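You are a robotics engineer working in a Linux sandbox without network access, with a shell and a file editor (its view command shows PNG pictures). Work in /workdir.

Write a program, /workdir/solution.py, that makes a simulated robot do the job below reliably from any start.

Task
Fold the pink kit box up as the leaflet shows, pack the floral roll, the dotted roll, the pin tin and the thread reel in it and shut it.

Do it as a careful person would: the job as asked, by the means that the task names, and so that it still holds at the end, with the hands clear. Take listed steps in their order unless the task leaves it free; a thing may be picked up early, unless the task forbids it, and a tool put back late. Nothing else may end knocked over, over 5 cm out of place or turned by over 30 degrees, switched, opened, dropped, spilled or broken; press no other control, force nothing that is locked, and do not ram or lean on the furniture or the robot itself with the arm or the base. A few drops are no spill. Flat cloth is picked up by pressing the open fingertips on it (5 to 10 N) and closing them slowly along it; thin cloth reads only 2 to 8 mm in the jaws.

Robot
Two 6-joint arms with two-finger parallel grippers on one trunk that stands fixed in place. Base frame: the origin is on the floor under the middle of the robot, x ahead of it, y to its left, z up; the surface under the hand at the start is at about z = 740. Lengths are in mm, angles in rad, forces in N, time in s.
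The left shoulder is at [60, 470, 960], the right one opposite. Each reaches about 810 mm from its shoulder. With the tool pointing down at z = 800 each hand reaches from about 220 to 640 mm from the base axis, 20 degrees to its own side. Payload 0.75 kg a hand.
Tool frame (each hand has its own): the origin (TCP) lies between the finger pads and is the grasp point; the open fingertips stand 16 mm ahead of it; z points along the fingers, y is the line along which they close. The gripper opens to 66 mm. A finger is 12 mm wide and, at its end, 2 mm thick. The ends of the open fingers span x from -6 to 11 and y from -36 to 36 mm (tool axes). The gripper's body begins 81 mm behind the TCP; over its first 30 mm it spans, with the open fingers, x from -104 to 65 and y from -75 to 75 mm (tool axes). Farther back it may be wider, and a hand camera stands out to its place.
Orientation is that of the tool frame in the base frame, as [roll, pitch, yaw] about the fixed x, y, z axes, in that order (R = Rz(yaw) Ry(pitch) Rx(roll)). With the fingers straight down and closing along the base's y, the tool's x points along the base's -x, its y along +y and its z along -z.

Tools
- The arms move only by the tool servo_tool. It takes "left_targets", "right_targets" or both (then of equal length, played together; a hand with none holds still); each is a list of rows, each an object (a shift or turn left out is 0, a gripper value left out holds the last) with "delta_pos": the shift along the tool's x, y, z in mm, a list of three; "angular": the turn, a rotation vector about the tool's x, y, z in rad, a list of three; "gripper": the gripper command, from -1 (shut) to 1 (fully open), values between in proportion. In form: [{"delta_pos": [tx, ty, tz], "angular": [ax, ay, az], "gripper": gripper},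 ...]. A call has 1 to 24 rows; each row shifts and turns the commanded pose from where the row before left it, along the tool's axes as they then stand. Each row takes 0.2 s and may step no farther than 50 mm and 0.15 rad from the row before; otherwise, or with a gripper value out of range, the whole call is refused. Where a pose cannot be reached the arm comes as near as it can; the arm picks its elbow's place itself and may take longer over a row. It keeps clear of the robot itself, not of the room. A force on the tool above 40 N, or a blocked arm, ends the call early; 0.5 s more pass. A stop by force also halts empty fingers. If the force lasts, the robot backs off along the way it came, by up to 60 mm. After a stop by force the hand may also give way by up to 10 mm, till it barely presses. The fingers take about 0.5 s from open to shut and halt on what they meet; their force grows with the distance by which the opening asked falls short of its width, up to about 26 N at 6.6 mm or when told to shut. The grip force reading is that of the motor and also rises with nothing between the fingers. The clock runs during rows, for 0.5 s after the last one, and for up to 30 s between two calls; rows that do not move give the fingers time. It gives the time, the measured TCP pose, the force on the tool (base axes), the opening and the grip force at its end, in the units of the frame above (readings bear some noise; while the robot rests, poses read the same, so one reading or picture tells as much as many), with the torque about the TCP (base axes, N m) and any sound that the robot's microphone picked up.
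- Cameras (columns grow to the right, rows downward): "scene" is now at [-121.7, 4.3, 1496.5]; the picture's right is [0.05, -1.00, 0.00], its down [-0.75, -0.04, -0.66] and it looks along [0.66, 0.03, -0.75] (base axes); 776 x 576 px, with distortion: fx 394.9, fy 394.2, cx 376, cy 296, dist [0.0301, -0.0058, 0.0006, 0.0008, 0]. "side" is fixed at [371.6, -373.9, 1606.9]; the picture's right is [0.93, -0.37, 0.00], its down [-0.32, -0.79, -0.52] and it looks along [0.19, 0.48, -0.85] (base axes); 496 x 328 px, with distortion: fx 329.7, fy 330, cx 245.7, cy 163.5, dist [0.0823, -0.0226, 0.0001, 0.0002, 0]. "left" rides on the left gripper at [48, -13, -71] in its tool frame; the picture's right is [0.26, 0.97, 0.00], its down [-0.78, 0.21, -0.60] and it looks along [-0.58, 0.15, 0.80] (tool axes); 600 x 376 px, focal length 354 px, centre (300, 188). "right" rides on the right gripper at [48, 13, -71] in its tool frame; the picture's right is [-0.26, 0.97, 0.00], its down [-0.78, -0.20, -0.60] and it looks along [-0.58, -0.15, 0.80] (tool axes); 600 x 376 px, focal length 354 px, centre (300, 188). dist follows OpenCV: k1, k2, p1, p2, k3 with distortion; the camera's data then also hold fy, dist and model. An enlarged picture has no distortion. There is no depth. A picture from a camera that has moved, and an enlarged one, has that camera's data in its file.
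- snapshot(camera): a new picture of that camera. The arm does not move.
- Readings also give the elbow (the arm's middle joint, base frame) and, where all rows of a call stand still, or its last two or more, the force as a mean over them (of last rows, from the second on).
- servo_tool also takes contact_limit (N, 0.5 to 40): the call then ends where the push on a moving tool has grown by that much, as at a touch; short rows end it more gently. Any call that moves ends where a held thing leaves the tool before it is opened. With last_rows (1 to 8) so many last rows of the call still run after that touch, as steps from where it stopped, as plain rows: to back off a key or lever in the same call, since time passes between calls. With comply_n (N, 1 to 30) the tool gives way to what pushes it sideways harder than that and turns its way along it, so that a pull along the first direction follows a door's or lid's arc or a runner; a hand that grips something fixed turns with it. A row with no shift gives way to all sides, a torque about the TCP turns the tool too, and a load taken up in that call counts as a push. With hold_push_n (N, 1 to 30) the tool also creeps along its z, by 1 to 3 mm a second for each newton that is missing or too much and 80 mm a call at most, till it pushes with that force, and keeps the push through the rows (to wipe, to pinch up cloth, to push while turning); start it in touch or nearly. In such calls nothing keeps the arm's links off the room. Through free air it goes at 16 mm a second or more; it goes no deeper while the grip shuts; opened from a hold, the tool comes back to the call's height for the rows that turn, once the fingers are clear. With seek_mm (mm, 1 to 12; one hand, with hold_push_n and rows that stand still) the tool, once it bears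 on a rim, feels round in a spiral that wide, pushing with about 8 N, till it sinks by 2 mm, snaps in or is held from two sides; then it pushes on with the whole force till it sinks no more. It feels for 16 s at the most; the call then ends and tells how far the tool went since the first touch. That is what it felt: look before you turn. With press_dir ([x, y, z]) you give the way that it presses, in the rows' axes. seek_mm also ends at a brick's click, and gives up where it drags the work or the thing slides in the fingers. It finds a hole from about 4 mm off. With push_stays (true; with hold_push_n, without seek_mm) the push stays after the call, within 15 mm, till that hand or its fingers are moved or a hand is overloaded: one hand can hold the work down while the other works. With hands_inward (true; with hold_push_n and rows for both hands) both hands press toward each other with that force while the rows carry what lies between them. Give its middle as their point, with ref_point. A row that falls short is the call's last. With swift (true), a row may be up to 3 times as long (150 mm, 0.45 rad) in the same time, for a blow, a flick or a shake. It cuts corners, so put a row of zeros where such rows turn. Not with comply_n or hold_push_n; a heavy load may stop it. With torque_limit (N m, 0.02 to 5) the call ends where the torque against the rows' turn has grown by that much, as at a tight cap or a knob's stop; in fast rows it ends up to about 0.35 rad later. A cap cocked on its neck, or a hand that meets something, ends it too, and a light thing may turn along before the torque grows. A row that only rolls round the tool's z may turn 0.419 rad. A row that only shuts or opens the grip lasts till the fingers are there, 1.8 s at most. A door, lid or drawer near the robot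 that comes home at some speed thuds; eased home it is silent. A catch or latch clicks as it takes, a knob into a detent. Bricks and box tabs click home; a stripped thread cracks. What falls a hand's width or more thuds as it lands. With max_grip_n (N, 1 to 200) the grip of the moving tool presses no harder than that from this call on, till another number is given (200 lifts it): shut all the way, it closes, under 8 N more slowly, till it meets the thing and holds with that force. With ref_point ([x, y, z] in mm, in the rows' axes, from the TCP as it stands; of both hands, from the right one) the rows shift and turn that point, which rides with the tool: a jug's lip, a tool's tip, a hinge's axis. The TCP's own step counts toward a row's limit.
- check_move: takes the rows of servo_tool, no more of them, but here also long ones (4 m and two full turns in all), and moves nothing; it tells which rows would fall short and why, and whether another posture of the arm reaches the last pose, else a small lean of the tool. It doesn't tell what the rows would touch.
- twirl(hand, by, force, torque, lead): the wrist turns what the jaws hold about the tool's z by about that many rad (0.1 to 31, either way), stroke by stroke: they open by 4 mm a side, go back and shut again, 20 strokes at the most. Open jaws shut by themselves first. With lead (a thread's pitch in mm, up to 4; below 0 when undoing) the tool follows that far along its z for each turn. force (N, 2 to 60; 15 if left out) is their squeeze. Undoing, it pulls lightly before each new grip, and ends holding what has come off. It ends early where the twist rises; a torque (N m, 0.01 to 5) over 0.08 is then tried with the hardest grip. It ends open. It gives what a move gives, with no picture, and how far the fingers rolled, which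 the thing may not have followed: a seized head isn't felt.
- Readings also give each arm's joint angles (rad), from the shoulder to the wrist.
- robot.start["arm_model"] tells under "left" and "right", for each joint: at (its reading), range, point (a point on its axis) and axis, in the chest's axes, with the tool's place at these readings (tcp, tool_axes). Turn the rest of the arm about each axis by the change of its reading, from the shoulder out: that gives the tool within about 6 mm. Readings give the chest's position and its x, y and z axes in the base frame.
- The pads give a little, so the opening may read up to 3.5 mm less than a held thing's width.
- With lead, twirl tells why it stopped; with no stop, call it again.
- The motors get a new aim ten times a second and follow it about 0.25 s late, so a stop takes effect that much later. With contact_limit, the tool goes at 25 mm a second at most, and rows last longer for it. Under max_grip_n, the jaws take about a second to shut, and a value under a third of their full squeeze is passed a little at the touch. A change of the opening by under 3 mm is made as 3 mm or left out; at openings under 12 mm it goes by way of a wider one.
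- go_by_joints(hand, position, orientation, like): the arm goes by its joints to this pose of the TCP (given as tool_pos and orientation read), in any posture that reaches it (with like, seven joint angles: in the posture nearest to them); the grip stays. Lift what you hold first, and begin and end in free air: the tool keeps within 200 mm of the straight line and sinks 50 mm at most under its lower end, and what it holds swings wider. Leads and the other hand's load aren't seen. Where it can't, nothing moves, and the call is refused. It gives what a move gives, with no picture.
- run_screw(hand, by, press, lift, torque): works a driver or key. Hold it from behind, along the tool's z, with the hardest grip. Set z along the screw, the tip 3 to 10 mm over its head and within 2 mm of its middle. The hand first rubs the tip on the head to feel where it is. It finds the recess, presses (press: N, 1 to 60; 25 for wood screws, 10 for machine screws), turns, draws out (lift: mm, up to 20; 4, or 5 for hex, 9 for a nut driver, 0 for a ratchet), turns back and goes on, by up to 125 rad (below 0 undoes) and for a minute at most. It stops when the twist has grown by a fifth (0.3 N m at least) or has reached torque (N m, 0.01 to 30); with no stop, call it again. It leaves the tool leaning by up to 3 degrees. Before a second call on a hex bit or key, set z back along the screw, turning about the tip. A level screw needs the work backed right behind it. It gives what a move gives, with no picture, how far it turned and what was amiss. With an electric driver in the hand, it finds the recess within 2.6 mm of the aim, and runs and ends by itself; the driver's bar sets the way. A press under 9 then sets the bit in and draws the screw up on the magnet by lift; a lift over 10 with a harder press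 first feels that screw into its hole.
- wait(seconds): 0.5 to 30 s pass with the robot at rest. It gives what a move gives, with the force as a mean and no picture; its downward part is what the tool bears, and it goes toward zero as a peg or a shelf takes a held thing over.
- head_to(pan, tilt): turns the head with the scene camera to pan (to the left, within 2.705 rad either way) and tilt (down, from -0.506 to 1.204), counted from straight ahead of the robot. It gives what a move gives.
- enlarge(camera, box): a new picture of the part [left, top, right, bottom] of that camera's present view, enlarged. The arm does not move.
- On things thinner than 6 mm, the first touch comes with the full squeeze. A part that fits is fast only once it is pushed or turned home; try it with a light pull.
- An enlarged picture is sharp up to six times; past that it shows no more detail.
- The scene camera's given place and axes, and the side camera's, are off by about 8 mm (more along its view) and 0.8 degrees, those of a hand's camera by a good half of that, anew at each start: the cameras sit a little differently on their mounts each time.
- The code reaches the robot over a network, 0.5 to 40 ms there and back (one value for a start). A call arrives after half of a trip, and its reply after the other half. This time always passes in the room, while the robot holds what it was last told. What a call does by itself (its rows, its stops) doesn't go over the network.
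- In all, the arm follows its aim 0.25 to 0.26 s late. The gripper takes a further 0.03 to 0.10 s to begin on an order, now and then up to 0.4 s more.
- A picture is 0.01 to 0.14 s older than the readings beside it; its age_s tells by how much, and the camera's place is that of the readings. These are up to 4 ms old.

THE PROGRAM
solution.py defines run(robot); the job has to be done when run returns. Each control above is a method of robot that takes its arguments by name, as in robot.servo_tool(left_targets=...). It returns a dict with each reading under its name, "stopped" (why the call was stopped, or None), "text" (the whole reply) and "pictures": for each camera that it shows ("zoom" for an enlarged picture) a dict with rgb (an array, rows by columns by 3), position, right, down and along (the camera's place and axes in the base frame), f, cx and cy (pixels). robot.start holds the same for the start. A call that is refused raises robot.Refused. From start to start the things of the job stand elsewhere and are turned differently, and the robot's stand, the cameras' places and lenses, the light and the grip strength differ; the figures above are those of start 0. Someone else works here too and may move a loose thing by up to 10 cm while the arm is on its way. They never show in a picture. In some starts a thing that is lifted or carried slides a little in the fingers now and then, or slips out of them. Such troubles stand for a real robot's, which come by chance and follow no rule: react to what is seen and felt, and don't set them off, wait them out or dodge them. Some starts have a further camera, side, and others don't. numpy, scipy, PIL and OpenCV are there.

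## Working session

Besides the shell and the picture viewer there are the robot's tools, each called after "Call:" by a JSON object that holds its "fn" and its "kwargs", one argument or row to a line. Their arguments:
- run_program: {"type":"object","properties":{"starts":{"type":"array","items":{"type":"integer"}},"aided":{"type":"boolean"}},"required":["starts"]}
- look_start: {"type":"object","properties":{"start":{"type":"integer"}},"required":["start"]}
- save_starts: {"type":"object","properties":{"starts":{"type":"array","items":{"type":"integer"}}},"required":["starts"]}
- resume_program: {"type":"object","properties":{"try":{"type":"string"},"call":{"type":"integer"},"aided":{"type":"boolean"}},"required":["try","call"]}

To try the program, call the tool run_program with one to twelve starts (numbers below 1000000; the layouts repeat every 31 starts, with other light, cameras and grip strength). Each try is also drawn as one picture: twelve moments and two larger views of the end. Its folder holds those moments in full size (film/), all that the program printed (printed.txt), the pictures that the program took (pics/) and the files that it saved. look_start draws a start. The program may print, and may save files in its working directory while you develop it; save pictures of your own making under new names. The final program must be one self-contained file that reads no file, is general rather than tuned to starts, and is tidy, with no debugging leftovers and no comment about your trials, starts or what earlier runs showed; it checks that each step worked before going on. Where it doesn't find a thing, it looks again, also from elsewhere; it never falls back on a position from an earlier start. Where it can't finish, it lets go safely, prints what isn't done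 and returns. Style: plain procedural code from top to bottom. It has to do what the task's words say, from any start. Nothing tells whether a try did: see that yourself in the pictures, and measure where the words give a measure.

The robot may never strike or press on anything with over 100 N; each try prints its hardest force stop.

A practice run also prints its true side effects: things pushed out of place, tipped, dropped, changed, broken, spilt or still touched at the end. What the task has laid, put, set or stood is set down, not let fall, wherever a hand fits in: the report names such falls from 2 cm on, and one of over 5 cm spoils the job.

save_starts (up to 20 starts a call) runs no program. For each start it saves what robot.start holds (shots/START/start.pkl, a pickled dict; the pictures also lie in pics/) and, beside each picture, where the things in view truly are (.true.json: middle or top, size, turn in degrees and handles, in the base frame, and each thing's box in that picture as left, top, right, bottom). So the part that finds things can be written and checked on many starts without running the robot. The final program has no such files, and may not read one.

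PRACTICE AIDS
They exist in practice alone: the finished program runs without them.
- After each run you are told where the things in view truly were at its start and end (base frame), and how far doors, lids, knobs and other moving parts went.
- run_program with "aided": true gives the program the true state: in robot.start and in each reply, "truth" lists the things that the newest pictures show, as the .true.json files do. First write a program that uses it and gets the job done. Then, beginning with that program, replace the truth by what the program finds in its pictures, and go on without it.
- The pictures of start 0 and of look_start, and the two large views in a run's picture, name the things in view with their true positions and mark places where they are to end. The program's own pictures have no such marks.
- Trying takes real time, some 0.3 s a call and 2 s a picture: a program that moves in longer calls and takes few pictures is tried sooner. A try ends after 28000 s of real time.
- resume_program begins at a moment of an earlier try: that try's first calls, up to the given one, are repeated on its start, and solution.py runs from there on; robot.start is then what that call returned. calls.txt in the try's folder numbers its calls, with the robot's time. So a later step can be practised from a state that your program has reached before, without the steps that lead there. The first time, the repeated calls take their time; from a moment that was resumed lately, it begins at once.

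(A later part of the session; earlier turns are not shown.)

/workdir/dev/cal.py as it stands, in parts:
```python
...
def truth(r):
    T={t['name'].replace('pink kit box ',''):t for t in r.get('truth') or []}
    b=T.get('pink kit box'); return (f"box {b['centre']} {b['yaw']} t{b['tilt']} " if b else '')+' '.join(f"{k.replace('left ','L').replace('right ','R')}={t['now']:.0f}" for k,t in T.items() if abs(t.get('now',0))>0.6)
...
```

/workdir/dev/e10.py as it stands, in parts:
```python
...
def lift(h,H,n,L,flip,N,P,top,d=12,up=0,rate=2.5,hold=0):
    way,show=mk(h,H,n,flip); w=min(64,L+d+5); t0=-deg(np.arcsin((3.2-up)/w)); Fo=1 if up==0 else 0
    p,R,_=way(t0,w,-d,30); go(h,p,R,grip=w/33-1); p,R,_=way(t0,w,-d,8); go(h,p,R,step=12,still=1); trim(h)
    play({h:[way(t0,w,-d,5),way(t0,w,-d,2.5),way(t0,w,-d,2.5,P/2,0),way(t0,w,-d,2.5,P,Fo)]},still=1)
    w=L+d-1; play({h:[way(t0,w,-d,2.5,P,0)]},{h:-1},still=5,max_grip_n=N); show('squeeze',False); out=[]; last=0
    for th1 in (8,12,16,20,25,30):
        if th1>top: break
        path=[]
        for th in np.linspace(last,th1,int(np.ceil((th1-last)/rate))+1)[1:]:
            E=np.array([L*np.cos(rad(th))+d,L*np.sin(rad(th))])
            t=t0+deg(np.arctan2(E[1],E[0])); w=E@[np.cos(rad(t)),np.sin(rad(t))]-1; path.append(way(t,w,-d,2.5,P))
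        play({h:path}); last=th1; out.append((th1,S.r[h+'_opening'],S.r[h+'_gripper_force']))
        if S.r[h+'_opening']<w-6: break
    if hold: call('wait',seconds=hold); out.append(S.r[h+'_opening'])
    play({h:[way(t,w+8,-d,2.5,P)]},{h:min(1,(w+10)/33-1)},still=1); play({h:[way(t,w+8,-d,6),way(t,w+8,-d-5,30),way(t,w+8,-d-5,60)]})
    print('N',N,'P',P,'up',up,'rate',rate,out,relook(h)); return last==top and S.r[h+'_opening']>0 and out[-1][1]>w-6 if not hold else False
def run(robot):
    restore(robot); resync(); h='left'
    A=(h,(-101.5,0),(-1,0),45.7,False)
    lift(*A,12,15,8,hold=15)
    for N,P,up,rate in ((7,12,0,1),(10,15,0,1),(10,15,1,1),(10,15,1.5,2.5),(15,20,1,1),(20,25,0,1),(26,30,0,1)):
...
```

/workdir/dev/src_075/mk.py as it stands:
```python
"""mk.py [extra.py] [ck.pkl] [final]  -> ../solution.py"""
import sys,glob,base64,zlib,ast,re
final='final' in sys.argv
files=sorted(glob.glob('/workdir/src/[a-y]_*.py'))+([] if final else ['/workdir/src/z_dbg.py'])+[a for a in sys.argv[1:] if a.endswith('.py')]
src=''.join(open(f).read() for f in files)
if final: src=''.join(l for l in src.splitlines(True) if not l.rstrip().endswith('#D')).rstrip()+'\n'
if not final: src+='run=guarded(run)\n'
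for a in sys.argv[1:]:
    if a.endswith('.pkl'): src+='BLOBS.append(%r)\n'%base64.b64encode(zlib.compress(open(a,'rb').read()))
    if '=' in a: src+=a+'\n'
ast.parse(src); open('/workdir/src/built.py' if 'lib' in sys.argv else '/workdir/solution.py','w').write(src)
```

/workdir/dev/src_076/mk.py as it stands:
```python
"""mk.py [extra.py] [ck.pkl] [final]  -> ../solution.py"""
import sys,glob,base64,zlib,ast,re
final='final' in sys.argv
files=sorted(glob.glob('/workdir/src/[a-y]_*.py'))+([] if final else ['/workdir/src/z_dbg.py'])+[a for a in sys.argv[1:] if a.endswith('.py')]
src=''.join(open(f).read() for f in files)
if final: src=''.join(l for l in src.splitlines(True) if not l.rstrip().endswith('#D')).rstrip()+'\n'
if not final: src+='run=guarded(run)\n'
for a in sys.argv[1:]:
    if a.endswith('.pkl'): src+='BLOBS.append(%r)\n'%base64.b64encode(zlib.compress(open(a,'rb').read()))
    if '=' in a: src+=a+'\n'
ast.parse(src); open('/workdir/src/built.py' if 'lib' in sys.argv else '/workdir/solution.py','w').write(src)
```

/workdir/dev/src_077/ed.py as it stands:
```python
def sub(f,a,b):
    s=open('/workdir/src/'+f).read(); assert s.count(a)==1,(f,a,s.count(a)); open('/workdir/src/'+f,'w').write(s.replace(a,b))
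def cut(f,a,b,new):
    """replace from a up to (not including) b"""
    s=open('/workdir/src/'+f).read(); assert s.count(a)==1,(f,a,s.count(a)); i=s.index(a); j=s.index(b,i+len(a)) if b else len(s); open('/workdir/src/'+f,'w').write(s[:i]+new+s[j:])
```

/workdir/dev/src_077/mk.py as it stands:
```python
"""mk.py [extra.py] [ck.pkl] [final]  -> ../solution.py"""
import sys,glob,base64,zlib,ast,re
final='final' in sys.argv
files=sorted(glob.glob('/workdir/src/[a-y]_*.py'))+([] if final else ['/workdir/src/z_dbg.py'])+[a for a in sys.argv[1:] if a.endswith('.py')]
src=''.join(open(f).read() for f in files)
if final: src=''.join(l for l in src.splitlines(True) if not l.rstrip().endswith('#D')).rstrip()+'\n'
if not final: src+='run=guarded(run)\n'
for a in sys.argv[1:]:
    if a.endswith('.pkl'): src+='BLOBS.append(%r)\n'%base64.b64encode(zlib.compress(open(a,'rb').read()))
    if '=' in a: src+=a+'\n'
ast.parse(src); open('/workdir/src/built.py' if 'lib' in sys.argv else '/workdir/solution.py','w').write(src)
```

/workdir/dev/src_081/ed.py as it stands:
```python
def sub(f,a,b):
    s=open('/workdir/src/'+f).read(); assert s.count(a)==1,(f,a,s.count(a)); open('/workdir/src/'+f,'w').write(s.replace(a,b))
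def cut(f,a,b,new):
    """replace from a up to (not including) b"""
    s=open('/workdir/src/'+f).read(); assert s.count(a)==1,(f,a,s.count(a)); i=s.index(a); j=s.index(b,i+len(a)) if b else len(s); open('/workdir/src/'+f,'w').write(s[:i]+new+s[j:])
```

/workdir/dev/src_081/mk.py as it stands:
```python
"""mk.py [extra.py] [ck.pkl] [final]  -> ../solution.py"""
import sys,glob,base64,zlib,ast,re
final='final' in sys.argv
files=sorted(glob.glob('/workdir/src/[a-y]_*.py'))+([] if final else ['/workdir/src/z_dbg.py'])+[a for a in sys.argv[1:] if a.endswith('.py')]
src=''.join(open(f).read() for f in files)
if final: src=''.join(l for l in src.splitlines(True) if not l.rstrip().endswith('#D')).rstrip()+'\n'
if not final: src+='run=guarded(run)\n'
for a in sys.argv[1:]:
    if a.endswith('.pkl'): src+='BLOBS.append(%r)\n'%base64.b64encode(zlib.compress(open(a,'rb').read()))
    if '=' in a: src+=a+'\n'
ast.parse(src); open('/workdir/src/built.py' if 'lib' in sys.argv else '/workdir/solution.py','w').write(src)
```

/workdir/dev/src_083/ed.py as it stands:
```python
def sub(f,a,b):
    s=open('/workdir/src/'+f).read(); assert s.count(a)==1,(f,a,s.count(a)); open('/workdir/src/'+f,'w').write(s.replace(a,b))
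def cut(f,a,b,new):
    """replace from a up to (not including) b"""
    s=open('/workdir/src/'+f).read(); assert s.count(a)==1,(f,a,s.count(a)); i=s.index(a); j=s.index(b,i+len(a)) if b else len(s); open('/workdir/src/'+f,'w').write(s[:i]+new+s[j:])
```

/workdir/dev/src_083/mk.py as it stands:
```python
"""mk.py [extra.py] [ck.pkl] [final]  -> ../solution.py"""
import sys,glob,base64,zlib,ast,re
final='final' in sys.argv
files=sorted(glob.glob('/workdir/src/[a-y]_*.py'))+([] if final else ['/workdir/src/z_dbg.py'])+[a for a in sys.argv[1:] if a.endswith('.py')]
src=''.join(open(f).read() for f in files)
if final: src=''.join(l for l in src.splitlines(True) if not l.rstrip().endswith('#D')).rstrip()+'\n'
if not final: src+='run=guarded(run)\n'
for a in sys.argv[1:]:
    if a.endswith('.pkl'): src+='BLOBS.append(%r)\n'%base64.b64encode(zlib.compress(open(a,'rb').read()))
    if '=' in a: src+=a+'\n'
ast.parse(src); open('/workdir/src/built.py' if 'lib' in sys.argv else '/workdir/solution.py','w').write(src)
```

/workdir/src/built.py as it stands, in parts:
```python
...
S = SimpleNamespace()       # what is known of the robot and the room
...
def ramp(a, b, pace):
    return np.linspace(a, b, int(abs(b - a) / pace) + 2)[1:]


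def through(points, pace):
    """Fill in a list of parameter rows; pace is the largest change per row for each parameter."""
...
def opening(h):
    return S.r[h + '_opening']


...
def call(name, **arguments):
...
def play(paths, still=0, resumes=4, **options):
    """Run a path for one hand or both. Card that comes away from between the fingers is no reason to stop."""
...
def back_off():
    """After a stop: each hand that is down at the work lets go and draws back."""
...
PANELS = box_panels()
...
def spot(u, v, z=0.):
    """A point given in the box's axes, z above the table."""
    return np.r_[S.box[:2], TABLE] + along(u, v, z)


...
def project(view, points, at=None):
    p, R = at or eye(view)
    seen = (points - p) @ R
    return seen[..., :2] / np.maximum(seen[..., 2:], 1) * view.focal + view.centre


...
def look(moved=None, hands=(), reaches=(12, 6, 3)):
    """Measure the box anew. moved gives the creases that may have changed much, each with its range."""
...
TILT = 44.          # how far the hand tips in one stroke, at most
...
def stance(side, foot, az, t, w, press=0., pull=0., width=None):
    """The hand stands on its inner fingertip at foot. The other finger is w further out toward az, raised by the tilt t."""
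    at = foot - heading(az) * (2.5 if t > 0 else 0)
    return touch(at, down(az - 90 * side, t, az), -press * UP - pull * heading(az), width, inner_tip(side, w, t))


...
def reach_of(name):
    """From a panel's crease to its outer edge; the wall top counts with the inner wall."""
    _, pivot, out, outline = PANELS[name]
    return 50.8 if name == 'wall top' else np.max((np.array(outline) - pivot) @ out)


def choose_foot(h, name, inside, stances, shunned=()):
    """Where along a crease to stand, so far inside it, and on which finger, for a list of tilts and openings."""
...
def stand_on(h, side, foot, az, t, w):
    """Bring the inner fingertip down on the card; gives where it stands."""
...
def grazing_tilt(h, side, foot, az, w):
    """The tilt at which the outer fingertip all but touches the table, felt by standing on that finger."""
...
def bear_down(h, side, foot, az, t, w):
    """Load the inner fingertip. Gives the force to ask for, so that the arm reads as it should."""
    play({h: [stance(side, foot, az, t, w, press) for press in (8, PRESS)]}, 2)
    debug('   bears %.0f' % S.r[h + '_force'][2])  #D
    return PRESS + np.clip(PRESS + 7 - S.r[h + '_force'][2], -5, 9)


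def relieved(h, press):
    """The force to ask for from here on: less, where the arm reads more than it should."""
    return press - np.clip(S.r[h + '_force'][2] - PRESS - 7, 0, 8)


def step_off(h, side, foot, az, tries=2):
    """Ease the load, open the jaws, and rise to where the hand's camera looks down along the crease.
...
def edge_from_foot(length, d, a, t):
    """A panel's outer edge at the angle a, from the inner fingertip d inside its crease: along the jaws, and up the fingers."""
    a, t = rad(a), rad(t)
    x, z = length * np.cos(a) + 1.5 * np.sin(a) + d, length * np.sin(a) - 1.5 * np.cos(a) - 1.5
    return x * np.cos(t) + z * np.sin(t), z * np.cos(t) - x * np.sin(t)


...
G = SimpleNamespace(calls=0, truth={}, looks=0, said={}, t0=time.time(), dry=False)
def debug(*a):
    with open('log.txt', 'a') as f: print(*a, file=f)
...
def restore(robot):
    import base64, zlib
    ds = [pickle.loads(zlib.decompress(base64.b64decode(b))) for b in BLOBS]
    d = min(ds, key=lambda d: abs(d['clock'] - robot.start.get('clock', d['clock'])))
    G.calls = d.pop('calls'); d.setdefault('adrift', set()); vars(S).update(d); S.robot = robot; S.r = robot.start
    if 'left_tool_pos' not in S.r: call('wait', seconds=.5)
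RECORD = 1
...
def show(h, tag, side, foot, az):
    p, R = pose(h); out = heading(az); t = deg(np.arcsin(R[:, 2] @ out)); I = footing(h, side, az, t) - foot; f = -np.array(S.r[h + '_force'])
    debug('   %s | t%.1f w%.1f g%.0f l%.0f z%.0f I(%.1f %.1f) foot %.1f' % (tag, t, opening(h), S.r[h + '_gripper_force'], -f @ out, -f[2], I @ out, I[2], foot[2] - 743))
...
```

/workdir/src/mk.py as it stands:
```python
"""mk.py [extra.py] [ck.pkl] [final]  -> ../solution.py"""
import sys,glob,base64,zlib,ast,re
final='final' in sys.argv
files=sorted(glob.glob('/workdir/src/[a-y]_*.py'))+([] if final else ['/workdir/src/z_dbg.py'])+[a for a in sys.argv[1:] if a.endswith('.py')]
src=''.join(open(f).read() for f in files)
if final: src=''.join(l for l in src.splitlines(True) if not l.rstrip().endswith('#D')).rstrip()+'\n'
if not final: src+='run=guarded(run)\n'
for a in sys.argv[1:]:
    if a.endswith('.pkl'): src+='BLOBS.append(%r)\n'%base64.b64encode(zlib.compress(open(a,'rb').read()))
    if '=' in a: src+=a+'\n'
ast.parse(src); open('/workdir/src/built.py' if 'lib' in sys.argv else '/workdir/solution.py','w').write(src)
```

```bash
cd /workdir; grep -v -e shares -e 'TEXT' runs/083_start211/log.txt | sed -n '1,90p' | cut -c1-170; echo; grep -v TEXT runs/084*/log.txt | head -40 | cut -c1-170
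```

```text
  c7 t6 box 415 355 38.5 (+14 +6 -0)
  c10 t13 box 411 356 38.7 (+10 +7 -0)
  c13 t18 box 406 357 38.9 (+5 +8 -0)
  c16 t22 box 405 357 38.9 (+4 +8 -0)
  c21 t34 box 403 357 39.0 (+2 +8 -0)
  c24 t38 box 404 358 38.9 (+3 +9 -0)
  c27 t43 box 403 357 39.0 (+2 +8 +0)
   fingers left 0.17310705161576492
  c33 t61 box 402 354 38.8 (+1 +5 -0)
  c36 t64 box 402 353 38.6 (+1 +4 -0)
  c39 t68 box 401 352 38.8 (+0 +3 -0)
  c42 t72 box 401 351 38.7 (-0 +2 -0)
   fingers right 1.0959739230096104
room 252.0 -342.0 (np.float64(646.0), np.float64(81.0), np.float64(528.0))
== survey done: call 43, clock 76, real 93 | 
stroke right side from 0 goal 137 cost 0.9 at 0
   grazing -2.2
   bears 24
   bite 58.6 | t-2.4 w59.2 g6 l5 z31 I(-1.5 -0.4) foot 0.9
   lift | t16.1 w51.0 g0 l5 z22 I(-1.7 -0.4) foot 0.9
   top 53.2 | t16.1 w51.0 g0 l5 z22 I(-1.7 -0.4) foot 0.9
     peek c52 
  c58 t96 box 399 350 38.6 (+0 +2 +1) Rside=0(0)
stroke right side from 0 goal 137 cost 1.0 at 1
   grazing -2.6
   bears 27
   bite 58.6 | t-2.8 w59.2 g6 l5 z28 I(-0.6 -0.2) foot 1.1
   lift | t15.7 w50.3 g0 l5 z21 I(-1.0 -0.5) foot 1.1
   top 53.1 | t15.7 w50.3 g0 l5 z21 I(-1.0 -0.5) foot 1.1
     peek c67 
  c73 t115 box 397 350 38.5 (+0 +2 +1) Rside=0(0)
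stroke right side from 0 goal 137 cost 1.2 at 2
   grazing -2.3
   bears 25
   bite 58.6 | t-2.3 w58.8 g6 l8 z30 I(-0.8 -0.2) foot 0.8
   lift | t16.2 w50.7 g0 l5 z22 I(-1.4 -0.4) foot 0.8
   top 53.0 | t16.2 w50.7 g0 l5 z22 I(-1.4 -0.4) foot 0.8
     peek c82 
  c88 t134 box 396 350 38.5 (+0 +2 +0) Rside=0(0)
stroke right side from 0 goal 137 cost 1.2 at -1
   grazing -2.0
   bears 26
   bite 58.6 | t-2.3 w58.8 g7 l7 z30 I(-0.4 -0.2) foot 0.6
   lift | t16.3 w50.7 g0 l5 z22 I(-0.8 -0.2) foot 0.6
   top 53.0 | t16.3 w50.7 g0 l5 z22 I(-0.8 -0.2) foot 0.6
     peek c97 
  c103 t154 box 396 350 38.5 (+1 +3 +1) Rside=0(0)
stroke right side from 0 goal 137 cost 1.4 at 0
   grazing -2.4
   bears 27
   bite 58.6 | t-2.5 w58.8 g6 l9 z28 I(-0.8 0.0) foot 0.7
   lift | t15.9 w50.7 g0 l5 z22 I(-1.4 -0.3) foot 0.7
   top 53.0 | t15.9 w50.7 g0 l5 z22 I(-1.4 -0.3) foot 0.7
     peek c112 
  c118 t172 box 393 349 38.5 (+0 +2 +1) Rside=0(0)
stroke right side from 0 goal 137 cost 1.5 at -2
   grazing -2.3
   bears 28
   bite 58.6 | t-2.7 w59.8 g6 l7 z28 I(-1.5 -0.3) foot 0.6
   lift | t15.9 w52.0 g0 l4 z20 I(-2.0 -0.3) foot 0.6
   top 53.6 | t15.9 w52.0 g0 l4 z20 I(-2.0 -0.3) foot 0.6
     peek c127 
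  c133 t191 box 391 349 38.7 (+0 +2 -0) Rside=0(0)
stroke right side from 0 goal 137 cost 1.5 at 1
   grazing -2.2
   bears 27
   bite 58.6 | t-2.6 w59.5 g6 l4 z27 I(-1.1 -0.0) foot 0.7
   lift | t15.7 w51.3 g0 l4 z21 I(-1.3 -0.0) foot 0.7
   top 53.4 | t15.7 w51.3 g0 l4 z21 I(-1.3 -0.0) foot 0.7
     peek c142 
  c148 t211 box 391 349 38.7 (+1 +2 -0) Rside=0(0)
stroke right side from 0 goal 137 cost 1.6 at 2
   grazing -2.2
   bears 25
   bite 58.6 | t-2.4 w58.5 g6 l7 z28 I(-1.1 0.0) foot 1.0
   lift | t16.0 w50.3 g0 l6 z22 I(-1.2 -0.2) foot 1.0
   top 52.8 | t16.0 w50.3 g0 l6 z22 I(-1.2 -0.2) foot 1.0
     peek c157 
  c163 t230 box 388 349 38.6 (+1 +3 -0) Rside=0(0)
stroke right side from 0 goal 137 cost 1.7 at -1
   grazing -2.2
   bears 27
   bite 58.6 | t-2.7 w59.5 g6 l4 z26 I(-0.8 -0.1) foot 0.7
   lift | t15.9 w49.3 g0 l3 z20 I(-0.7 -0.1) foot 0.7
   top 53.4 | t15.9 w49.3 g0 l3 z20 I(-0.7 -0.1) foot 0.7
     peek c172 
  c178 t249 box 387 348 38.6 (+1 +2 +1) Rside=0(0)
stroke right side from 0 goal 137 cost 1.9 at 0
   grazing -2.3
   bears 27

TRIAL {}
   grazing -2.1
   bears 27
   bite | t-2.3 w59.2 g7 l8 z29 I(-1.2 0.0) foot 0.6
   two a=2.6 | t-0.4 w58.8 g12 l8 z30 I(-0.9 0.1) foot 0.6
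   lift a=11.9 | t6.5 w58.5 g10 l8 z21 I(-1.3 0.1) foot 0.6
   shares [85. 99.]
  c59 t95 box 399 350 38.6 (+0 +2 +1) Rside=0(0)
TRIAL {'look_at': 1}
   grazing -2.2
   bears 26
   bite | t-2.4 w59.5 g6 l4 z29 I(-2.2 -0.1) foot 0.8
   step 0.0 a=0.1 | t-2.4 w59.2 g12 l9 z28 I(-2.0 -0.2) foot 0.8
   step 0.4 a=0.3 | t-2.2 w59.2 g12 l6 z28 I(-2.1 -0.2) foot 0.8
   step 0.8 a=0.7 | t-1.9 w59.2 g12 l5 z30 I(-2.1 -0.2) foot 0.8
   step 1.3 a=1.4 | t-1.4 w59.2 g12 l7 z28 I(-2.1 -0.2) foot 0.8
   step 2.0 a=2.2 | t-0.8 w59.2 g12 l6 z31 I(-2.1 -0.4) foot 0.8
   step 3.0 a=3.8 | t0.4 w59.2 g11 l8 z30 I(-2.2 -0.3) foot 0.8
   step 4.0 a=5.2 | t1.5 w59.2 g12 l5 z29 I(-2.4 0.0) foot 0.8
   lift a=11.6 | t6.2 w58.5 g11 l8 z22 I(-2.3 -0.0) foot 0.8
   shares [84. 99.]
  c95 t117 box 397 350 38.6 (+1 +3 +1) Rside=0(0)
TRIAL {'deeper': 0.5}
   grazing -2.3
   bears 28
   bite | t-2.6 w61.5 g6 l6 z28 I(0.2 0.0) foot 0.6
   two a=2.2 | t-1.2 w57.8 g10 l6 z30 I(0.7 -0.0) foot 0.6
   lift a=12.1 | t6.4 w57.1 g9 l7 z21 I(0.8 0.0) foot 0.6
   shares [85. 99.]
  c111 t135 box 396 349 38.5 (+1 +3 +0) Rside=0(0)
TRIAL {'deeper': -0.5}
   grazing -2.1
   bears 27
   bite | t-1.9 w58.5 g6 l7 z30 I(-0.8 -0.2) foot 0.7
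   two a=2.6 | t-0.0 w58.1 g12 l7 z30 I(-1.0 -0.3) foot 0.7
   lift a=10.9 | t6.2 w57.8 g11 l7 z25 I(-1.0 -0.2) foot 0.7
   shares [ 85. 100.]
  c127 t157 box 393 348 38.3 (+0 +3 +0) Rside=0(0)
TRIAL {'squeeze': 22}
   grazing -2.6
```

```bash
cd /workdir/src; cat > x9.py <<'EOF'

def angle_now(name):
    c = project(S.scene, spot(*PANELS[name][1])); 
    call('enlarge', camera='scene', box=[int(c[0] - 30), int(c[1] - 22), int(c[0] + 30), int(c[1] + 22)])
    return G.truth[name]['now']

def trial(name, deeper=0, squeeze=14, extra=0, pull=5, over=9, slow=1, look_at=0, relieve=1, sq2=None):
    h = 'left'; length, a = reach_of(name), 0; goal = 137; top = TILT
    d = min(58.5 - length, 14); w = edge_from_foot(length, d, a, -3)[0]; wide = min(65.5, w + 6)
    def lift(d):
        angles, depth = np.arange(0, 135, .5), edge_from_foot(length, d, a, level)[1]
        way = [(t, angles[np.argmin(abs(edge_from_foot(length, d, angles, t)[1] - depth) + 99 * (angles > t + 75))])
               for t in ramp(level + 2, top, 3.5)]
        return [(t, edge_from_foot(length, d, x, t)[0]) for k, (t, x) in enumerate(way) if k < 6 or x <= goal]
    cost, k, side, foot, az = choose_foot(h, name, d, [(-2.2, wide), (20, 55), (44, 50)])
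    foot = stand_on(h, side, foot, az, 0, wide)
    level = grazing_tilt(h, side, foot, az, wide) - deeper
    press = bear_down(h, side, foot, az, level, wide) + extra
    at = lambda t, w, width=None: stance(side, foot, az, t, w, press, pull, width)
    try:
        play({h: [at(level, wide), at(level, w, w - 5)]}, 4, max_grip_n=7)
        show(h, 'bite', side, foot, az)
        d += np.clip(opening(h) - w, -4, 3)
        way = lift(d)
        if relieve: press = relieved(h, press)
        w = min(opening(h), w + 3)
        play({h: [at(level + t, w, w - over) for t in (0, 0, .4, .8, 1.3, 2)]}, 1, max_grip_n=squeeze)
        if look_at:
            debug(np.array(way).T)
            for t, w in way[:5]:
                play({h: [at(t, w)]})
                show(h, 'step %.1f a=%.1f' % (t, angle_now(name)), side, foot, az)
                call('snapshot', camera='left')
        else:
            play({h: [at(t, w) for t, w in through([(level + 2, w)] + way[:5], [3.6 / slow])[1:]]}, **({'max_grip_n': sq2} if sq2 else {}))
            show(h, 'lift a=%.1f' % angle_now(name), side, foot, az)
    finally:
        step_off(h, side, foot, az)
    look({name: (0, 30)}, ['left'])

def run(robot):
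    restore(robot)
    for v in VARIANTS:
        debug('TRIAL', v)
        try: trial(NAME, **v)
        except Stopped as e: debug('stopped', e); back_off()
        if S.ang[NAME] > 3: break
NAME = 'right side'; RECORD = 0
VARIANTS = [dict(), dict(look_at=1), dict(relieve=0), dict(slow=2), dict(deeper=.5), dict(pull=10), dict(pull=0), dict(squeeze=22), dict(deeper=1)]
EOF
python3 mk.py x9.py ck_211.pkl
```

```text
(no output)
```

Call:
{"fn": "resume_program", "kwargs": {
  "try": "083_start211",
  "call": 43,
  "aided": true
}}

```text
start 211: the program ran to its end; ended at 157 s after 72 calls; force stops 1, the hardest at 40 N; side effects: none; picture: runs/085_start211/film.png
truly, at the start (base frame, mm): pink kit box middle [401.0, 349.0, 741.0], turned 39.0 degrees; floral roll middle [451.0, 29.0, 754.0], turned 105.0 degrees; pink kit box inside top [400.0, 350.0, 743.0], turned 39.0 degrees; dotted roll middle [453.0, -93.0, 754.0], turned 30.0 degrees; pin tin middle [286.0, -88.0, 750.0], turned -112.0 degrees; thread reel middle [269.0, 32.0, 757.0], turned -156.0 degrees; pink kit box right side middle [498.0, 426.0, 741.0], turned to 0.0 degrees (shut 90.0, open 0.0); pink kit box front wall middle [463.0, 271.0, 741.0], turned to -0.0 degrees (shut 90.0, open 0.0); pink kit box back wall middle [339.0, 426.0, 741.0], turned to -0.0 degrees (shut 90.0, open 0.0); pink kit box right back ear middle [436.0, 503.0, 741.0], turned to 0.0 degrees (shut 90.0, open 0.0); pink kit box right front ear middle [561.0, 346.0, 741.0], turned to -0.0 degrees (shut 90.0, open 0.0); pink kit box wall top middle [479.0, 251.0, 741.0], turned to -0.0 degrees (shut 90.0, open 0.0); pink kit box inner wall middle [495.0, 231.0, 741.0], turned to 0.0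 degrees (shut 90.0, open 0.0); pink kit box left side middle [304.0, 271.0, 741.0], turned to 0.0 degrees (shut 90.0, open 0.0); pink kit box lid middle [280.0, 500.0, 741.0], turned to 0.0 degrees (shut 90.0, open 0.0); pink kit box left back ear middle [242.0, 349.0, 741.0], turned to 0.0 degrees (shut 90.0, open 0.0)
truly, at the end (base frame, mm): pink kit box middle [388.0, 343.0, 742.0], turned 38.0 degrees; floral roll middle [451.0, 29.0, 754.0], turned 105.0 degrees; pink kit box inside top [386.0, 344.0, 743.0], turned 38.0 degrees; dotted roll middle [453.0, -93.0, 754.0], turned 30.0 degrees; pin tin middle [286.0, -88.0, 750.0], turned -112.0 degrees; thread reel middle [269.0, 32.0, 757.0], turned -156.0 degrees; pink kit box right side middle [485.0, 419.0, 745.0], turned to 8.9 degrees (shut 90.0, open 0.0); pink kit box right front ear middle [548.0, 339.0, 745.0], turned to 0.0 degrees (shut 90.0, open 0.0); pink kit box right back ear middle [424.0, 497.0, 745.0], turned to 0.0 degrees (shut 90.0, open 0.0); pink kit box front wall middle [449.0, 265.0, 742.0], turned to 0.2 degrees (shut 90.0, open 0.0); pink kit box back wall middle [326.0, 421.0, 742.0], turned to 0.0 degrees (shut 90.0, open 0.0); pink kit box wall top middle [465.0, 244.0, 742.0], turned to -0.0 degrees (shut 90.0, open 0.0); pink kit box inner wall middle [480.0, 224.0, 742.0], turned to -0.0 degrees (shut 90.0, open 0.0); pink kit box right lid wing middle [357.0, 568.0, 742.0], turned to 0.0 degrees (shut 90.0, open 0.0); pink kit box lid middle [268.0, 495.0, 742.0], turned to -0.0 degrees (shut 90.0, open 0.0); pink kit box left side middle [290.0, 266.0, 742.0], turned to 0.0 degrees (shut 90.0, open 0.0)
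truly, parts that move: pink kit box right side turns from 90 (shut) to 0 (open) degrees: 0 at the start, 0 to 28.2 on the way, 8.9 at the end; pink kit box front wall turns from 90 (shut) to 0 (open) degrees: -0 at the start, -0 to 0.2 on the way, 0.2 at the end; pink kit box back wall turns from 90 (shut) to 0 (open) degrees: -0 at the start, -0 to -0 on the way, 0 at the end; pink kit box right back ear turns from 90 (shut) to 0 (open) degrees: 0 at the start, 0 to 0 on the way, 0 at the end; pink kit box right front ear turns from 90 (shut) to 0 (open) degrees: -0 at the start, -0 to -0 on the way, 0 at the end; pink kit box wall top turns from 90 (shut) to 0 (open) degrees: -0 at the start, -0 to -0 on the way, -0 at the end; pink kit box inner wall turns from 90 (shut) to 0 (open) degrees: 0 at the start, 0 to 0 on the way, -0 at the end; pink kit box left side turns from 90 (shut) to 0 (open) degrees: 0 at the start, 0 to 0 on the way, 0 at the end
```

```bash
cd /workdir; grep -v -e TEXT -e shares runs/085*/log.txt | head -60 | cut -c1-200
```

```text
TRIAL {}
   grazing -2.1
   bears 27
   bite | t-2.4 w59.5 g7 l7 z29 I(-1.4 0.0) foot 0.5
   lift a=0.1 | t16.1 w48.6 g0 l4 z21 I(-1.6 -0.0) foot 0.5
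  c58 t96 box 399 350 38.7 (+0 +2 -0) Rside=0(0)
TRIAL {'look_at': 1}
   grazing -2.4
   bears 25
   bite | t-2.5 w59.5 g6 l8 z30 I(-1.2 -0.1) foot 0.7
[[ 3.   6.5  9.9 13.3 16.7 20.1 23.5 26.9 30.3 33.8 37.2 40.6 44. ]
 [59.3 59.1 58.9 58.5 58.2 57.8 57.3 56.8 56.1 55.6 54.8 54.2 53.4]]
   step 3.0 a=7.2 | t2.5 w59.2 g12 l8 z21 I(-1.7 0.2) foot 0.7
   step 6.5 a=11.7 | t5.9 w58.8 g11 l7 z22 I(-1.5 0.1) foot 0.7
   step 9.9 a=16.5 | t9.5 w58.5 g10 l7 z20 I(-1.5 0.0) foot 0.7
   step 13.3 a=1.8 | t12.5 w51.0 g0 l4 z22 I(-1.5 -0.2) foot 0.7
   step 16.7 a=1.8 | t15.9 w50.7 g0 l5 z22 I(-1.5 -0.3) foot 0.7
  c86 t117 box 398 350 38.7 (-0 +2 -0) Rside=2(2)
TRIAL {'relieve': 0}
   grazing -2.2
   bears 28
   bite | t-2.5 w59.2 g6 l6 z29 I(-1.3 0.0) foot 0.6
STOP stopped in row 5 (left hand): the force on the tool passed its limit at 40 N (the readings are from after the stop); the commanded pose is now the measured one
stopped stopped in row 5 (left hand): the force on the tool passed its limit at 40 N (the readings are from after the stop); the commanded pose is now the measured one
TRIAL {'slow': 2}
   grazing -2.4
   bears 27
   bite | t-2.9 w53.0 g0 l5 z30 I(-1.0 -0.3) foot 0.8
   lift a=28.0 | t15.9 w45.9 g3 l6 z18 I(1.5 -0.2) foot 0.8
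  c115 t157 box 388 345 38.1 (+0 +2 +0) Rside=9(9)
```

```bash
cd /workdir/src; sed -i 's/^VARIANTS.*/VARIANTS = [dict(pull=0), dict(deeper=-.5), dict(pull=10), dict(deeper=.5), dict(deeper=1), dict(sq2=18), dict(sq2=22), dict(sq2=26)]/; s/if S.ang\[NAME\] > 3: break/if angle_now(NAME) > .5: break/' x9.py; python3 mk.py x9.py ck_211.pkl
```

```text
(no output)
```

Call:
{"fn": "resume_program", "kwargs": {
  "try": "083_start211",
  "call": 43,
  "aided": true
}}

```text
start 211: the program ran to its end; ended at 135 s after 47 calls; force stops 1, the hardest at 40 N; side effects: none; picture: runs/086_start211/film.png
truly, at the start (base frame, mm): pink kit box middle [401.0, 349.0, 741.0], turned 39.0 degrees; floral roll middle [451.0, 29.0, 754.0], turned 105.0 degrees; pink kit box inside top [400.0, 350.0, 743.0], turned 39.0 degrees; dotted roll middle [453.0, -93.0, 754.0], turned 30.0 degrees; pin tin middle [286.0, -88.0, 750.0], turned -112.0 degrees; thread reel middle [269.0, 32.0, 757.0], turned -156.0 degrees; pink kit box right side middle [498.0, 426.0, 741.0], turned to 0.0 degrees (shut 90.0, open 0.0); pink kit box front wall middle [463.0, 271.0, 741.0], turned to -0.0 degrees (shut 90.0, open 0.0); pink kit box back wall middle [339.0, 426.0, 741.0], turned to -0.0 degrees (shut 90.0, open 0.0); pink kit box right back ear middle [436.0, 503.0, 741.0], turned to 0.0 degrees (shut 90.0, open 0.0); pink kit box right front ear middle [561.0, 346.0, 741.0], turned to -0.0 degrees (shut 90.0, open 0.0); pink kit box wall top middle [479.0, 251.0, 741.0], turned to -0.0 degrees (shut 90.0, open 0.0); pink kit box inner wall middle [495.0, 231.0, 741.0], turned to 0.0 degrees (shut 90.0, open 0.0); pink kit box left side middle [304.0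, 271.0, 741.0], turned to 0.0 degrees (shut 90.0, open 0.0); pink kit box lid middle [280.0, 500.0, 741.0], turned to 0.0 degrees (shut 90.0, open 0.0); pink kit box left back ear middle [242.0, 349.0, 741.0], turned to 0.0 degrees (shut 90.0, open 0.0)
truly, at the end (base frame, mm): pink kit box middle [391.0, 342.0, 742.0], turned 39.0 degrees; floral roll middle [451.0, 29.0, 754.0], turned 105.0 degrees; pink kit box inside top [390.0, 344.0, 743.0], turned 39.0 degrees; dotted roll middle [453.0, -93.0, 754.0], turned 30.0 degrees; pin tin middle [286.0, -88.0, 750.0], turned -112.0 degrees; thread reel middle [269.0, 32.0, 757.0], turned -156.0 degrees; pink kit box right side middle [488.0, 421.0, 744.0], turned to 6.0 degrees (shut 90.0, open 0.0); pink kit box right back ear middle [425.0, 497.0, 744.0], turned to 0.0 degrees (shut 90.0, open 0.0); pink kit box right front ear middle [552.0, 341.0, 744.0], turned to 0.0 degrees (shut 90.0, open 0.0); pink kit box front wall middle [454.0, 265.0, 742.0], turned to 0.1 degrees (shut 90.0, open 0.0); pink kit box back wall middle [329.0, 419.0, 742.0], turned to -0.0 degrees (shut 90.0, open 0.0); pink kit box wall top middle [470.0, 245.0, 742.0], turned to -0.0 degrees (shut 90.0, open 0.0); pink kit box inner wall middle [486.0, 225.0, 742.0], turned to -0.0 degrees (shut 90.0, open 0.0); pink kit box right lid wing middle [356.0, 567.0, 742.0], turned to 0.0 degrees (shut 90.0, open 0.0); pink kit box lid middle [269.0, 492.0, 742.0], turned to 0.0 degrees (shut 90.0, open 0.0); pink kit box left side middle [295.0, 264.0, 742.0], turned to 0.0 degrees (shut 90.0, open 0.0)
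truly, parts that move: pink kit box right side turns from 90 (shut) to 0 (open) degrees: 0 at the start, 0 to 6 on the way, 6 at the end; pink kit box front wall turns from 90 (shut) to 0 (open) degrees: -0 at the start, -0 to 0.1 on the way, 0.1 at the end; pink kit box back wall turns from 90 (shut) to 0 (open) degrees: -0 at the start, -0 to -0 on the way, -0 at the end; pink kit box right back ear turns from 90 (shut) to 0 (open) degrees: 0 at the start, 0 to 0 on the way, 0 at the end; pink kit box right front ear turns from 90 (shut) to 0 (open) degrees: -0 at the start, -0 to -0 on the way, 0 at the end; pink kit box wall top turns from 90 (shut) to 0 (open) degrees: -0 at the start, -0 to -0 on the way, -0 at the end; pink kit box inner wall turns from 90 (shut) to 0 (open) degrees: 0 at the start, 0 to 0 on the way, -0 at the end; pink kit box left side turns from 90 (shut) to 0 (open) degrees: 0 at the start, 0 to 0 on the way, 0 at the end
```

```bash
cd /workdir; grep -v -e TEXT -e shares -e bears runs/086*/log.txt | head -60 | cut -c1-200
```

```text
TRIAL {'pull': 0}
   grazing -2.1
   bite | t-2.2 w59.2 g7 l0 z30 I(-0.9 -0.1) foot 0.6
   lift a=0.0 | t16.3 w51.3 g0 l0 z20 I(-0.5 -0.1) foot 0.6
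  c58 t96 box 400 351 38.7 (+0 +2 -0) Rside=0(0)
TRIAL {'deeper': -0.5}
   grazing -2.4
   bite | t-2.3 w59.8 g6 l8 z29 I(-1.7 -0.2) foot 0.7
   lift a=0.0 | t16.0 w51.7 g0 l4 z24 I(-2.1 -0.2) foot 0.7
  c74 t114 box 399 351 38.7 (+1 +3 -0) Rside=0(0)
TRIAL {'pull': 10}
   grazing -2.3
   bite | t-2.8 w58.1 g6 l8 z25 I(-0.5 0.0) foot 0.7
STOP stopped in row 5 (left hand): the force on the tool passed its limit at 40 N (the readings are from after the stop); the commanded pose is now the measured one
stopped stopped in row 5 (left hand): the force on the tool passed its limit at 40 N (the readings are from after the stop); the commanded pose is now the measured one
```

```bash
cd /workdir/src; sed -i 's/^VARIANTS.*/VARIANTS = [dict(sq2=18), dict(sq2=22), dict(sq2=26)]/' x9.py; python3 mk.py x9.py ck_211.pkl
```

```text
(no output)
```

Call:
{"fn": "resume_program", "kwargs": {
  "try": "083_start211",
  "call": 43,
  "aided": true
}}

```text
start 211: the program ran to its end; ended at 96 s after 16 calls; force stops 0; side effects: none; picture: runs/087_start211/film.png
truly, at the start (base frame, mm): pink kit box middle [401.0, 349.0, 741.0], turned 39.0 degrees; floral roll middle [451.0, 29.0, 754.0], turned 105.0 degrees; pink kit box inside top [400.0, 350.0, 743.0], turned 39.0 degrees; dotted roll middle [453.0, -93.0, 754.0], turned 30.0 degrees; pin tin middle [286.0, -88.0, 750.0], turned -112.0 degrees; thread reel middle [269.0, 32.0, 757.0], turned -156.0 degrees; pink kit box right side middle [498.0, 426.0, 741.0], turned to 0.0 degrees (shut 90.0, open 0.0); pink kit box front wall middle [463.0, 271.0, 741.0], turned to -0.0 degrees (shut 90.0, open 0.0); pink kit box back wall middle [339.0, 426.0, 741.0], turned to -0.0 degrees (shut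 90.0, open 0.0); pink kit box right back ear middle [436.0, 503.0, 741.0], turned to 0.0 degrees (shut 90.0, open 0.0); pink kit box right front ear middle [561.0, 346.0, 741.0], turned to -0.0 degrees (shut 90.0, open 0.0); pink kit box wall top middle [479.0, 251.0, 741.0], turned to -0.0 degrees (shut 90.0, open 0.0); pink kit box inner wall middle [495.0, 231.0, 741.0], turned to 0.0 degrees (shut 90.0, open 0.0); pink kit box left side middle [304.0, 271.0, 741.0], turned to 0.0 degrees (shut 90.0, open 0.0); pink kit box lid middle [280.0, 500.0, 741.0], turned to 0.0 degrees (shut 90.0, open 0.0); pink kit box left back ear middle [242.0, 349.0, 741.0], turned to 0.0 degrees (shut 90.0, open 0.0)
truly, at the end (base frame, mm): pink kit box middle [397.0, 347.0, 742.0], turned 38.0 degrees; floral roll middle [451.0, 29.0, 754.0], turned 105.0 degrees; pink kit box inside top [396.0, 348.0, 743.0], turned 38.0 degrees; dotted roll middle [453.0, -93.0, 754.0], turned 30.0 degrees; pin tin middle [286.0, -88.0, 750.0], turned -112.0 degrees; thread reel middle [269.0, 32.0, 757.0], turned -156.0 degrees; pink kit box right side middle [494.0, 424.0, 742.0], turned to 0.7 degrees (shut 90.0, open 0.0); pink kit box right back ear middle [433.0, 501.0, 742.0], turned to 0.0 degrees (shut 90.0, open 0.0); pink kit box right front ear middle [558.0, 344.0, 742.0], turned to -0.0 degrees (shut 90.0, open 0.0); pink kit box front wall middle [459.0, 269.0, 742.0], turned to 0.1 degrees (shut 90.0, open 0.0); pink kit box back wall middle [335.0, 424.0, 742.0], turned to -0.0 degrees (shut 90.0, open 0.0); pink kit box wall top middle [475.0, 249.0, 742.0], turned to -0.0 degrees (shut 90.0, open 0.0); pink kit box inner wall middle [491.0, 229.0, 742.0], turned to -0.0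 degrees (shut 90.0, open 0.0); pink kit box right lid wing middle [365.0, 571.0, 742.0], turned to 0.0 degrees (shut 90.0, open 0.0); pink kit box lid middle [277.0, 498.0, 742.0], turned to 0.0 degrees (shut 90.0, open 0.0); pink kit box left side middle [300.0, 270.0, 742.0], turned to 0.0 degrees (shut 90.0, open 0.0)
truly, parts that move: pink kit box right side turns from 90 (shut) to 0 (open) degrees: 0 at the start, 0 to 2.8 on the way, 0.7 at the end; pink kit box front wall turns from 90 (shut) to 0 (open) degrees: -0 at the start, -0 to 0.1 on the way, 0.1 at the end; pink kit box back wall turns from 90 (shut) to 0 (open) degrees: -0 at the start, -0 to -0 on the way, -0 at the end; pink kit box right back ear turns from 90 (shut) to 0 (open) degrees: 0 at the start, 0 to 0 on the way, 0 at the end; pink kit box right front ear turns from 90 (shut) to 0 (open) degrees: -0 at the start, -0 to -0 on the way, -0 at the end; pink kit box wall top turns from 90 (shut) to 0 (open) degrees: -0 at the start, -0 to -0 on the way, -0 at the end; pink kit box inner wall turns from 90 (shut) to 0 (open) degrees: 0 at the start, 0 to 0 on the way, -0 at the end; pink kit box left side turns from 90 (shut) to 0 (open) degrees: 0 at the start, 0 to 0 on the way, 0 at the end
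```

```bash
cd /workdir; grep -v -e TEXT -e shares -e bears runs/087*/log.txt | head -60 | cut -c1-200; tail -8 runs/086*/calls.txt | cut -c1-150
```

```text
TRIAL {'sq2': 18}
   grazing -2.1
   bite | t-2.4 w59.5 g6 l6 z29 I(-1.6 -0.0) foot 0.6
   lift a=0.7 | t16.4 w49.0 g0 l6 z20 I(0.5 -0.1) foot 0.6
  c58 t96 box 397 349 38.5 (+0 +2 +1) Rside=1(1)
83 126.9 s servo_tool
84 127.7 s go_by_joints
85 128.4 s go_by_joints
86 129.3 s servo_tool
87 131.2 s servo_tool
88 132.5 s servo_tool
89 134.8 s servo_tool
90 134.8 s enlarge
```

```bash
cd /workdir/src; cat > /tmp/e.py <<'EOF'
from ed import *
sub('x9.py', "relieve=1, sq2=None):", "relieve=1, sq2=None, hold=0):")
sub('x9.py', "        if look_at:\n", """        if hold:
            play({h: [at(t, w) for t, w in way[:2]]})
            show(h, 'held a=%.1f' % angle_now(name), side, foot, az)
            call('wait', seconds=hold)
            show(h, 'held a=%.1f' % angle_now(name), side, foot, az)
        elif look_at:
""")
sub('x9.py', "        if angle_now(NAME) > .5: break", "        debug('left at', angle_now(NAME))\n        if angle_now(NAME) > 4: break")
EOF
PYTHONPATH=. python3 /tmp/e.py; sed -i 's/^VARIANTS.*/VARIANTS = [dict(hold=20), dict(), dict(slow=4), dict()]/' x9.py; python3 mk.py x9.py ck_211.pkl
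```

```text
(no output)
```

Call:
{"fn": "resume_program", "kwargs": {
  "try": "083_start211",
  "call": 43,
  "aided": true
}}

```text
start 211: the program ran to its end; ended at 176 s after 70 calls; force stops 0; side effects: none; picture: runs/088_start211/film.png
truly, at the start (base frame, mm): pink kit box middle [401.0, 349.0, 741.0], turned 39.0 degrees; floral roll middle [451.0, 29.0, 754.0], turned 105.0 degrees; pink kit box inside top [400.0, 350.0, 743.0], turned 39.0 degrees; dotted roll middle [453.0, -93.0, 754.0], turned 30.0 degrees; pin tin middle [286.0, -88.0, 750.0], turned -112.0 degrees; thread reel middle [269.0, 32.0, 757.0], turned -156.0 degrees; pink kit box right side middle [498.0, 426.0, 741.0], turned to 0.0 degrees (shut 90.0, open 0.0); pink kit box front wall middle [463.0, 271.0, 741.0], turned to -0.0 degrees (shut 90.0, open 0.0); pink kit box back wall middle [339.0, 426.0, 741.0], turned to -0.0 degrees (shut 90.0, open 0.0); pink kit box right back ear middle [436.0, 503.0, 741.0], turned to 0.0 degrees (shut 90.0, open 0.0); pink kit box right front ear middle [561.0, 346.0, 741.0], turned to -0.0 degrees (shut 90.0, open 0.0); pink kit box wall top middle [479.0, 251.0, 741.0], turned to -0.0 degrees (shut 90.0, open 0.0); pink kit box inner wall middle [495.0, 231.0, 741.0], turned to 0.0 degrees (shut 90.0, open 0.0); pink kit box left side middle [304.0, 271.0, 741.0], turned to 0.0 degrees (shut 90.0, open 0.0); pink kit box lid middle [280.0, 500.0, 741.0], turned to 0.0 degrees (shut 90.0, open 0.0); pink kit box left back ear middle [242.0, 349.0, 741.0], turned to 0.0 degrees (shut 90.0, open 0.0)
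truly, at the end (base frame, mm): pink kit box middle [384.0, 341.0, 742.0], turned 38.0 degrees; floral roll middle [451.0, 29.0, 754.0], turned 105.0 degrees; pink kit box inside top [383.0, 342.0, 743.0], turned 38.0 degrees; dotted roll middle [453.0, -93.0, 754.0], turned 30.0 degrees; pin tin middle [286.0, -88.0, 750.0], turned -112.0 degrees; thread reel middle [269.0, 32.0, 757.0], turned -156.0 degrees; pink kit box right side middle [482.0, 417.0, 744.0], turned to 7.4 degrees (shut 90.0, open 0.0); pink kit box right back ear middle [421.0, 495.0, 744.0], turned to 0.0 degrees (shut 90.0, open 0.0); pink kit box right front ear middle [545.0, 337.0, 744.0], turned to -0.0 degrees (shut 90.0, open 0.0); pink kit box back wall middle [323.0, 419.0, 742.0], turned to -0.0 degrees (shut 90.0, open 0.0); pink kit box front wall middle [446.0, 263.0, 742.0], turned to 0.1 degrees (shut 90.0, open 0.0); pink kit box wall top middle [462.0, 242.0, 742.0], turned to -0.0 degrees (shut 90.0, open 0.0); pink kit box inner wall middle [477.0, 222.0, 742.0], turned to -0.0 degrees (shut 90.0, open 0.0); pink kit box right lid wing middle [353.0, 566.0, 742.0], turned to 0.0 degrees (shut 90.0, open 0.0); pink kit box lid middle [265.0, 493.0, 742.0], turned to -0.0 degrees (shut 90.0, open 0.0); pink kit box left side middle [287.0, 264.0, 742.0], turned to 0.0 degrees (shut 90.0, open 0.0)
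truly, parts that move: pink kit box right side turns from 90 (shut) to 0 (open) degrees: 0 at the start, 0 to 22.8 on the way, 7.4 at the end; pink kit box front wall turns from 90 (shut) to 0 (open) degrees: -0 at the start, -0 to 0.1 on the way, 0.1 at the end; pink kit box back wall turns from 90 (shut) to 0 (open) degrees: -0 at the start, -0 to -0 on the way, -0 at the end; pink kit box right back ear turns from 90 (shut) to 0 (open) degrees: 0 at the start, 0 to 0 on the way, 0 at the end; pink kit box right front ear turns from 90 (shut) to 0 (open) degrees: -0 at the start, -0 to -0 on the way, -0 at the end; pink kit box wall top turns from 90 (shut) to 0 (open) degrees: -0 at the start, -0 to -0 on the way, -0 at the end; pink kit box inner wall turns from 90 (shut) to 0 (open) degrees: 0 at the start, 0 to 0 on the way, -0 at the end; pink kit box left side turns from 90 (shut) to 0 (open) degrees: 0 at the start, 0 to 0 on the way, 0 at the end
```

```bash
cd /workdir; grep -v -e TEXT -e shares -e bears runs/088*/log.txt | head -60 | cut -c1-200
```

```text
TRIAL {'hold': 20}
   grazing -2.1
   bite | t-2.3 w59.5 g7 l5 z30 I(-1.6 0.0) foot 0.6
   held a=11.9 | t6.3 w58.8 g10 l7 z20 I(-1.8 0.1) foot 0.6
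   held a=11.9 | t6.5 w58.5 g10 l7 z21 I(-2.0 0.1) foot 0.6
  c60 t115 box 399 350 38.7 (-0 +2 -0) Rside=0(0)
left at 0.0
TRIAL {}
   grazing -2.4
   bite | t-2.6 w59.2 g6 l6 z28 I(-1.3 0.0) foot 0.7
   lift a=0.2 | t16.0 w51.0 g0 l4 z23 I(-1.4 -0.1) foot 0.7
  c77 t134 box 397 349 38.8 (-0 +2 -0) Rside=1(0)
left at 0.2
TRIAL {'slow': 4}
   grazing -2.3
   bite | t-2.7 w59.2 g6 l5 z28 I(-1.0 -0.4) foot 0.6
   lift a=3.3 | t15.9 w48.3 g0 l5 z19 I(1.8 -0.2) foot 0.6
  c94 t156 box 391 347 38.5 (+0 +3 +0) Rside=4(3)
left at 3.3
TRIAL {}
   grazing -2.1
   bite | t-2.6 w59.5 g6 l7 z31 I(-1.5 -0.1) foot 0.7
   lift a=22.8 | t16.2 w51.0 g6 l7 z20 I(0.8 -0.3) foot 0.7
  c111 t175 box 385 343 38.2 (+1 +2 +0) Rside=8(7)
left at 7.4
```

```bash
cd /workdir/src; cat > /tmp/e.py <<'EOF'
from ed import *
sub('x9.py', "sq2=None, hold=0):", "sq2=None, hold=0, more=0):")
sub('x9.py', "            play({h: [at(t, w) for t, w in through(", "            play({h: [stance(side, foot, az, t, w, press + more * min(1, t / 7), pull) for t, w in through(")
sub('x9.py', "        if angle_now(NAME) > 4: break", "        if angle_now(NAME) > 1: break")
EOF
PYTHONPATH=. python3 /tmp/e.py; sed -i 's/^VARIANTS.*/VARIANTS = [dict(more=8, over=14, sq2=17, slow=2), dict(more=8, over=14, sq2=20, slow=2)]/' x9.py; python3 mk.py x9.py ck_211.pkl
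```

```text
(no output)
```

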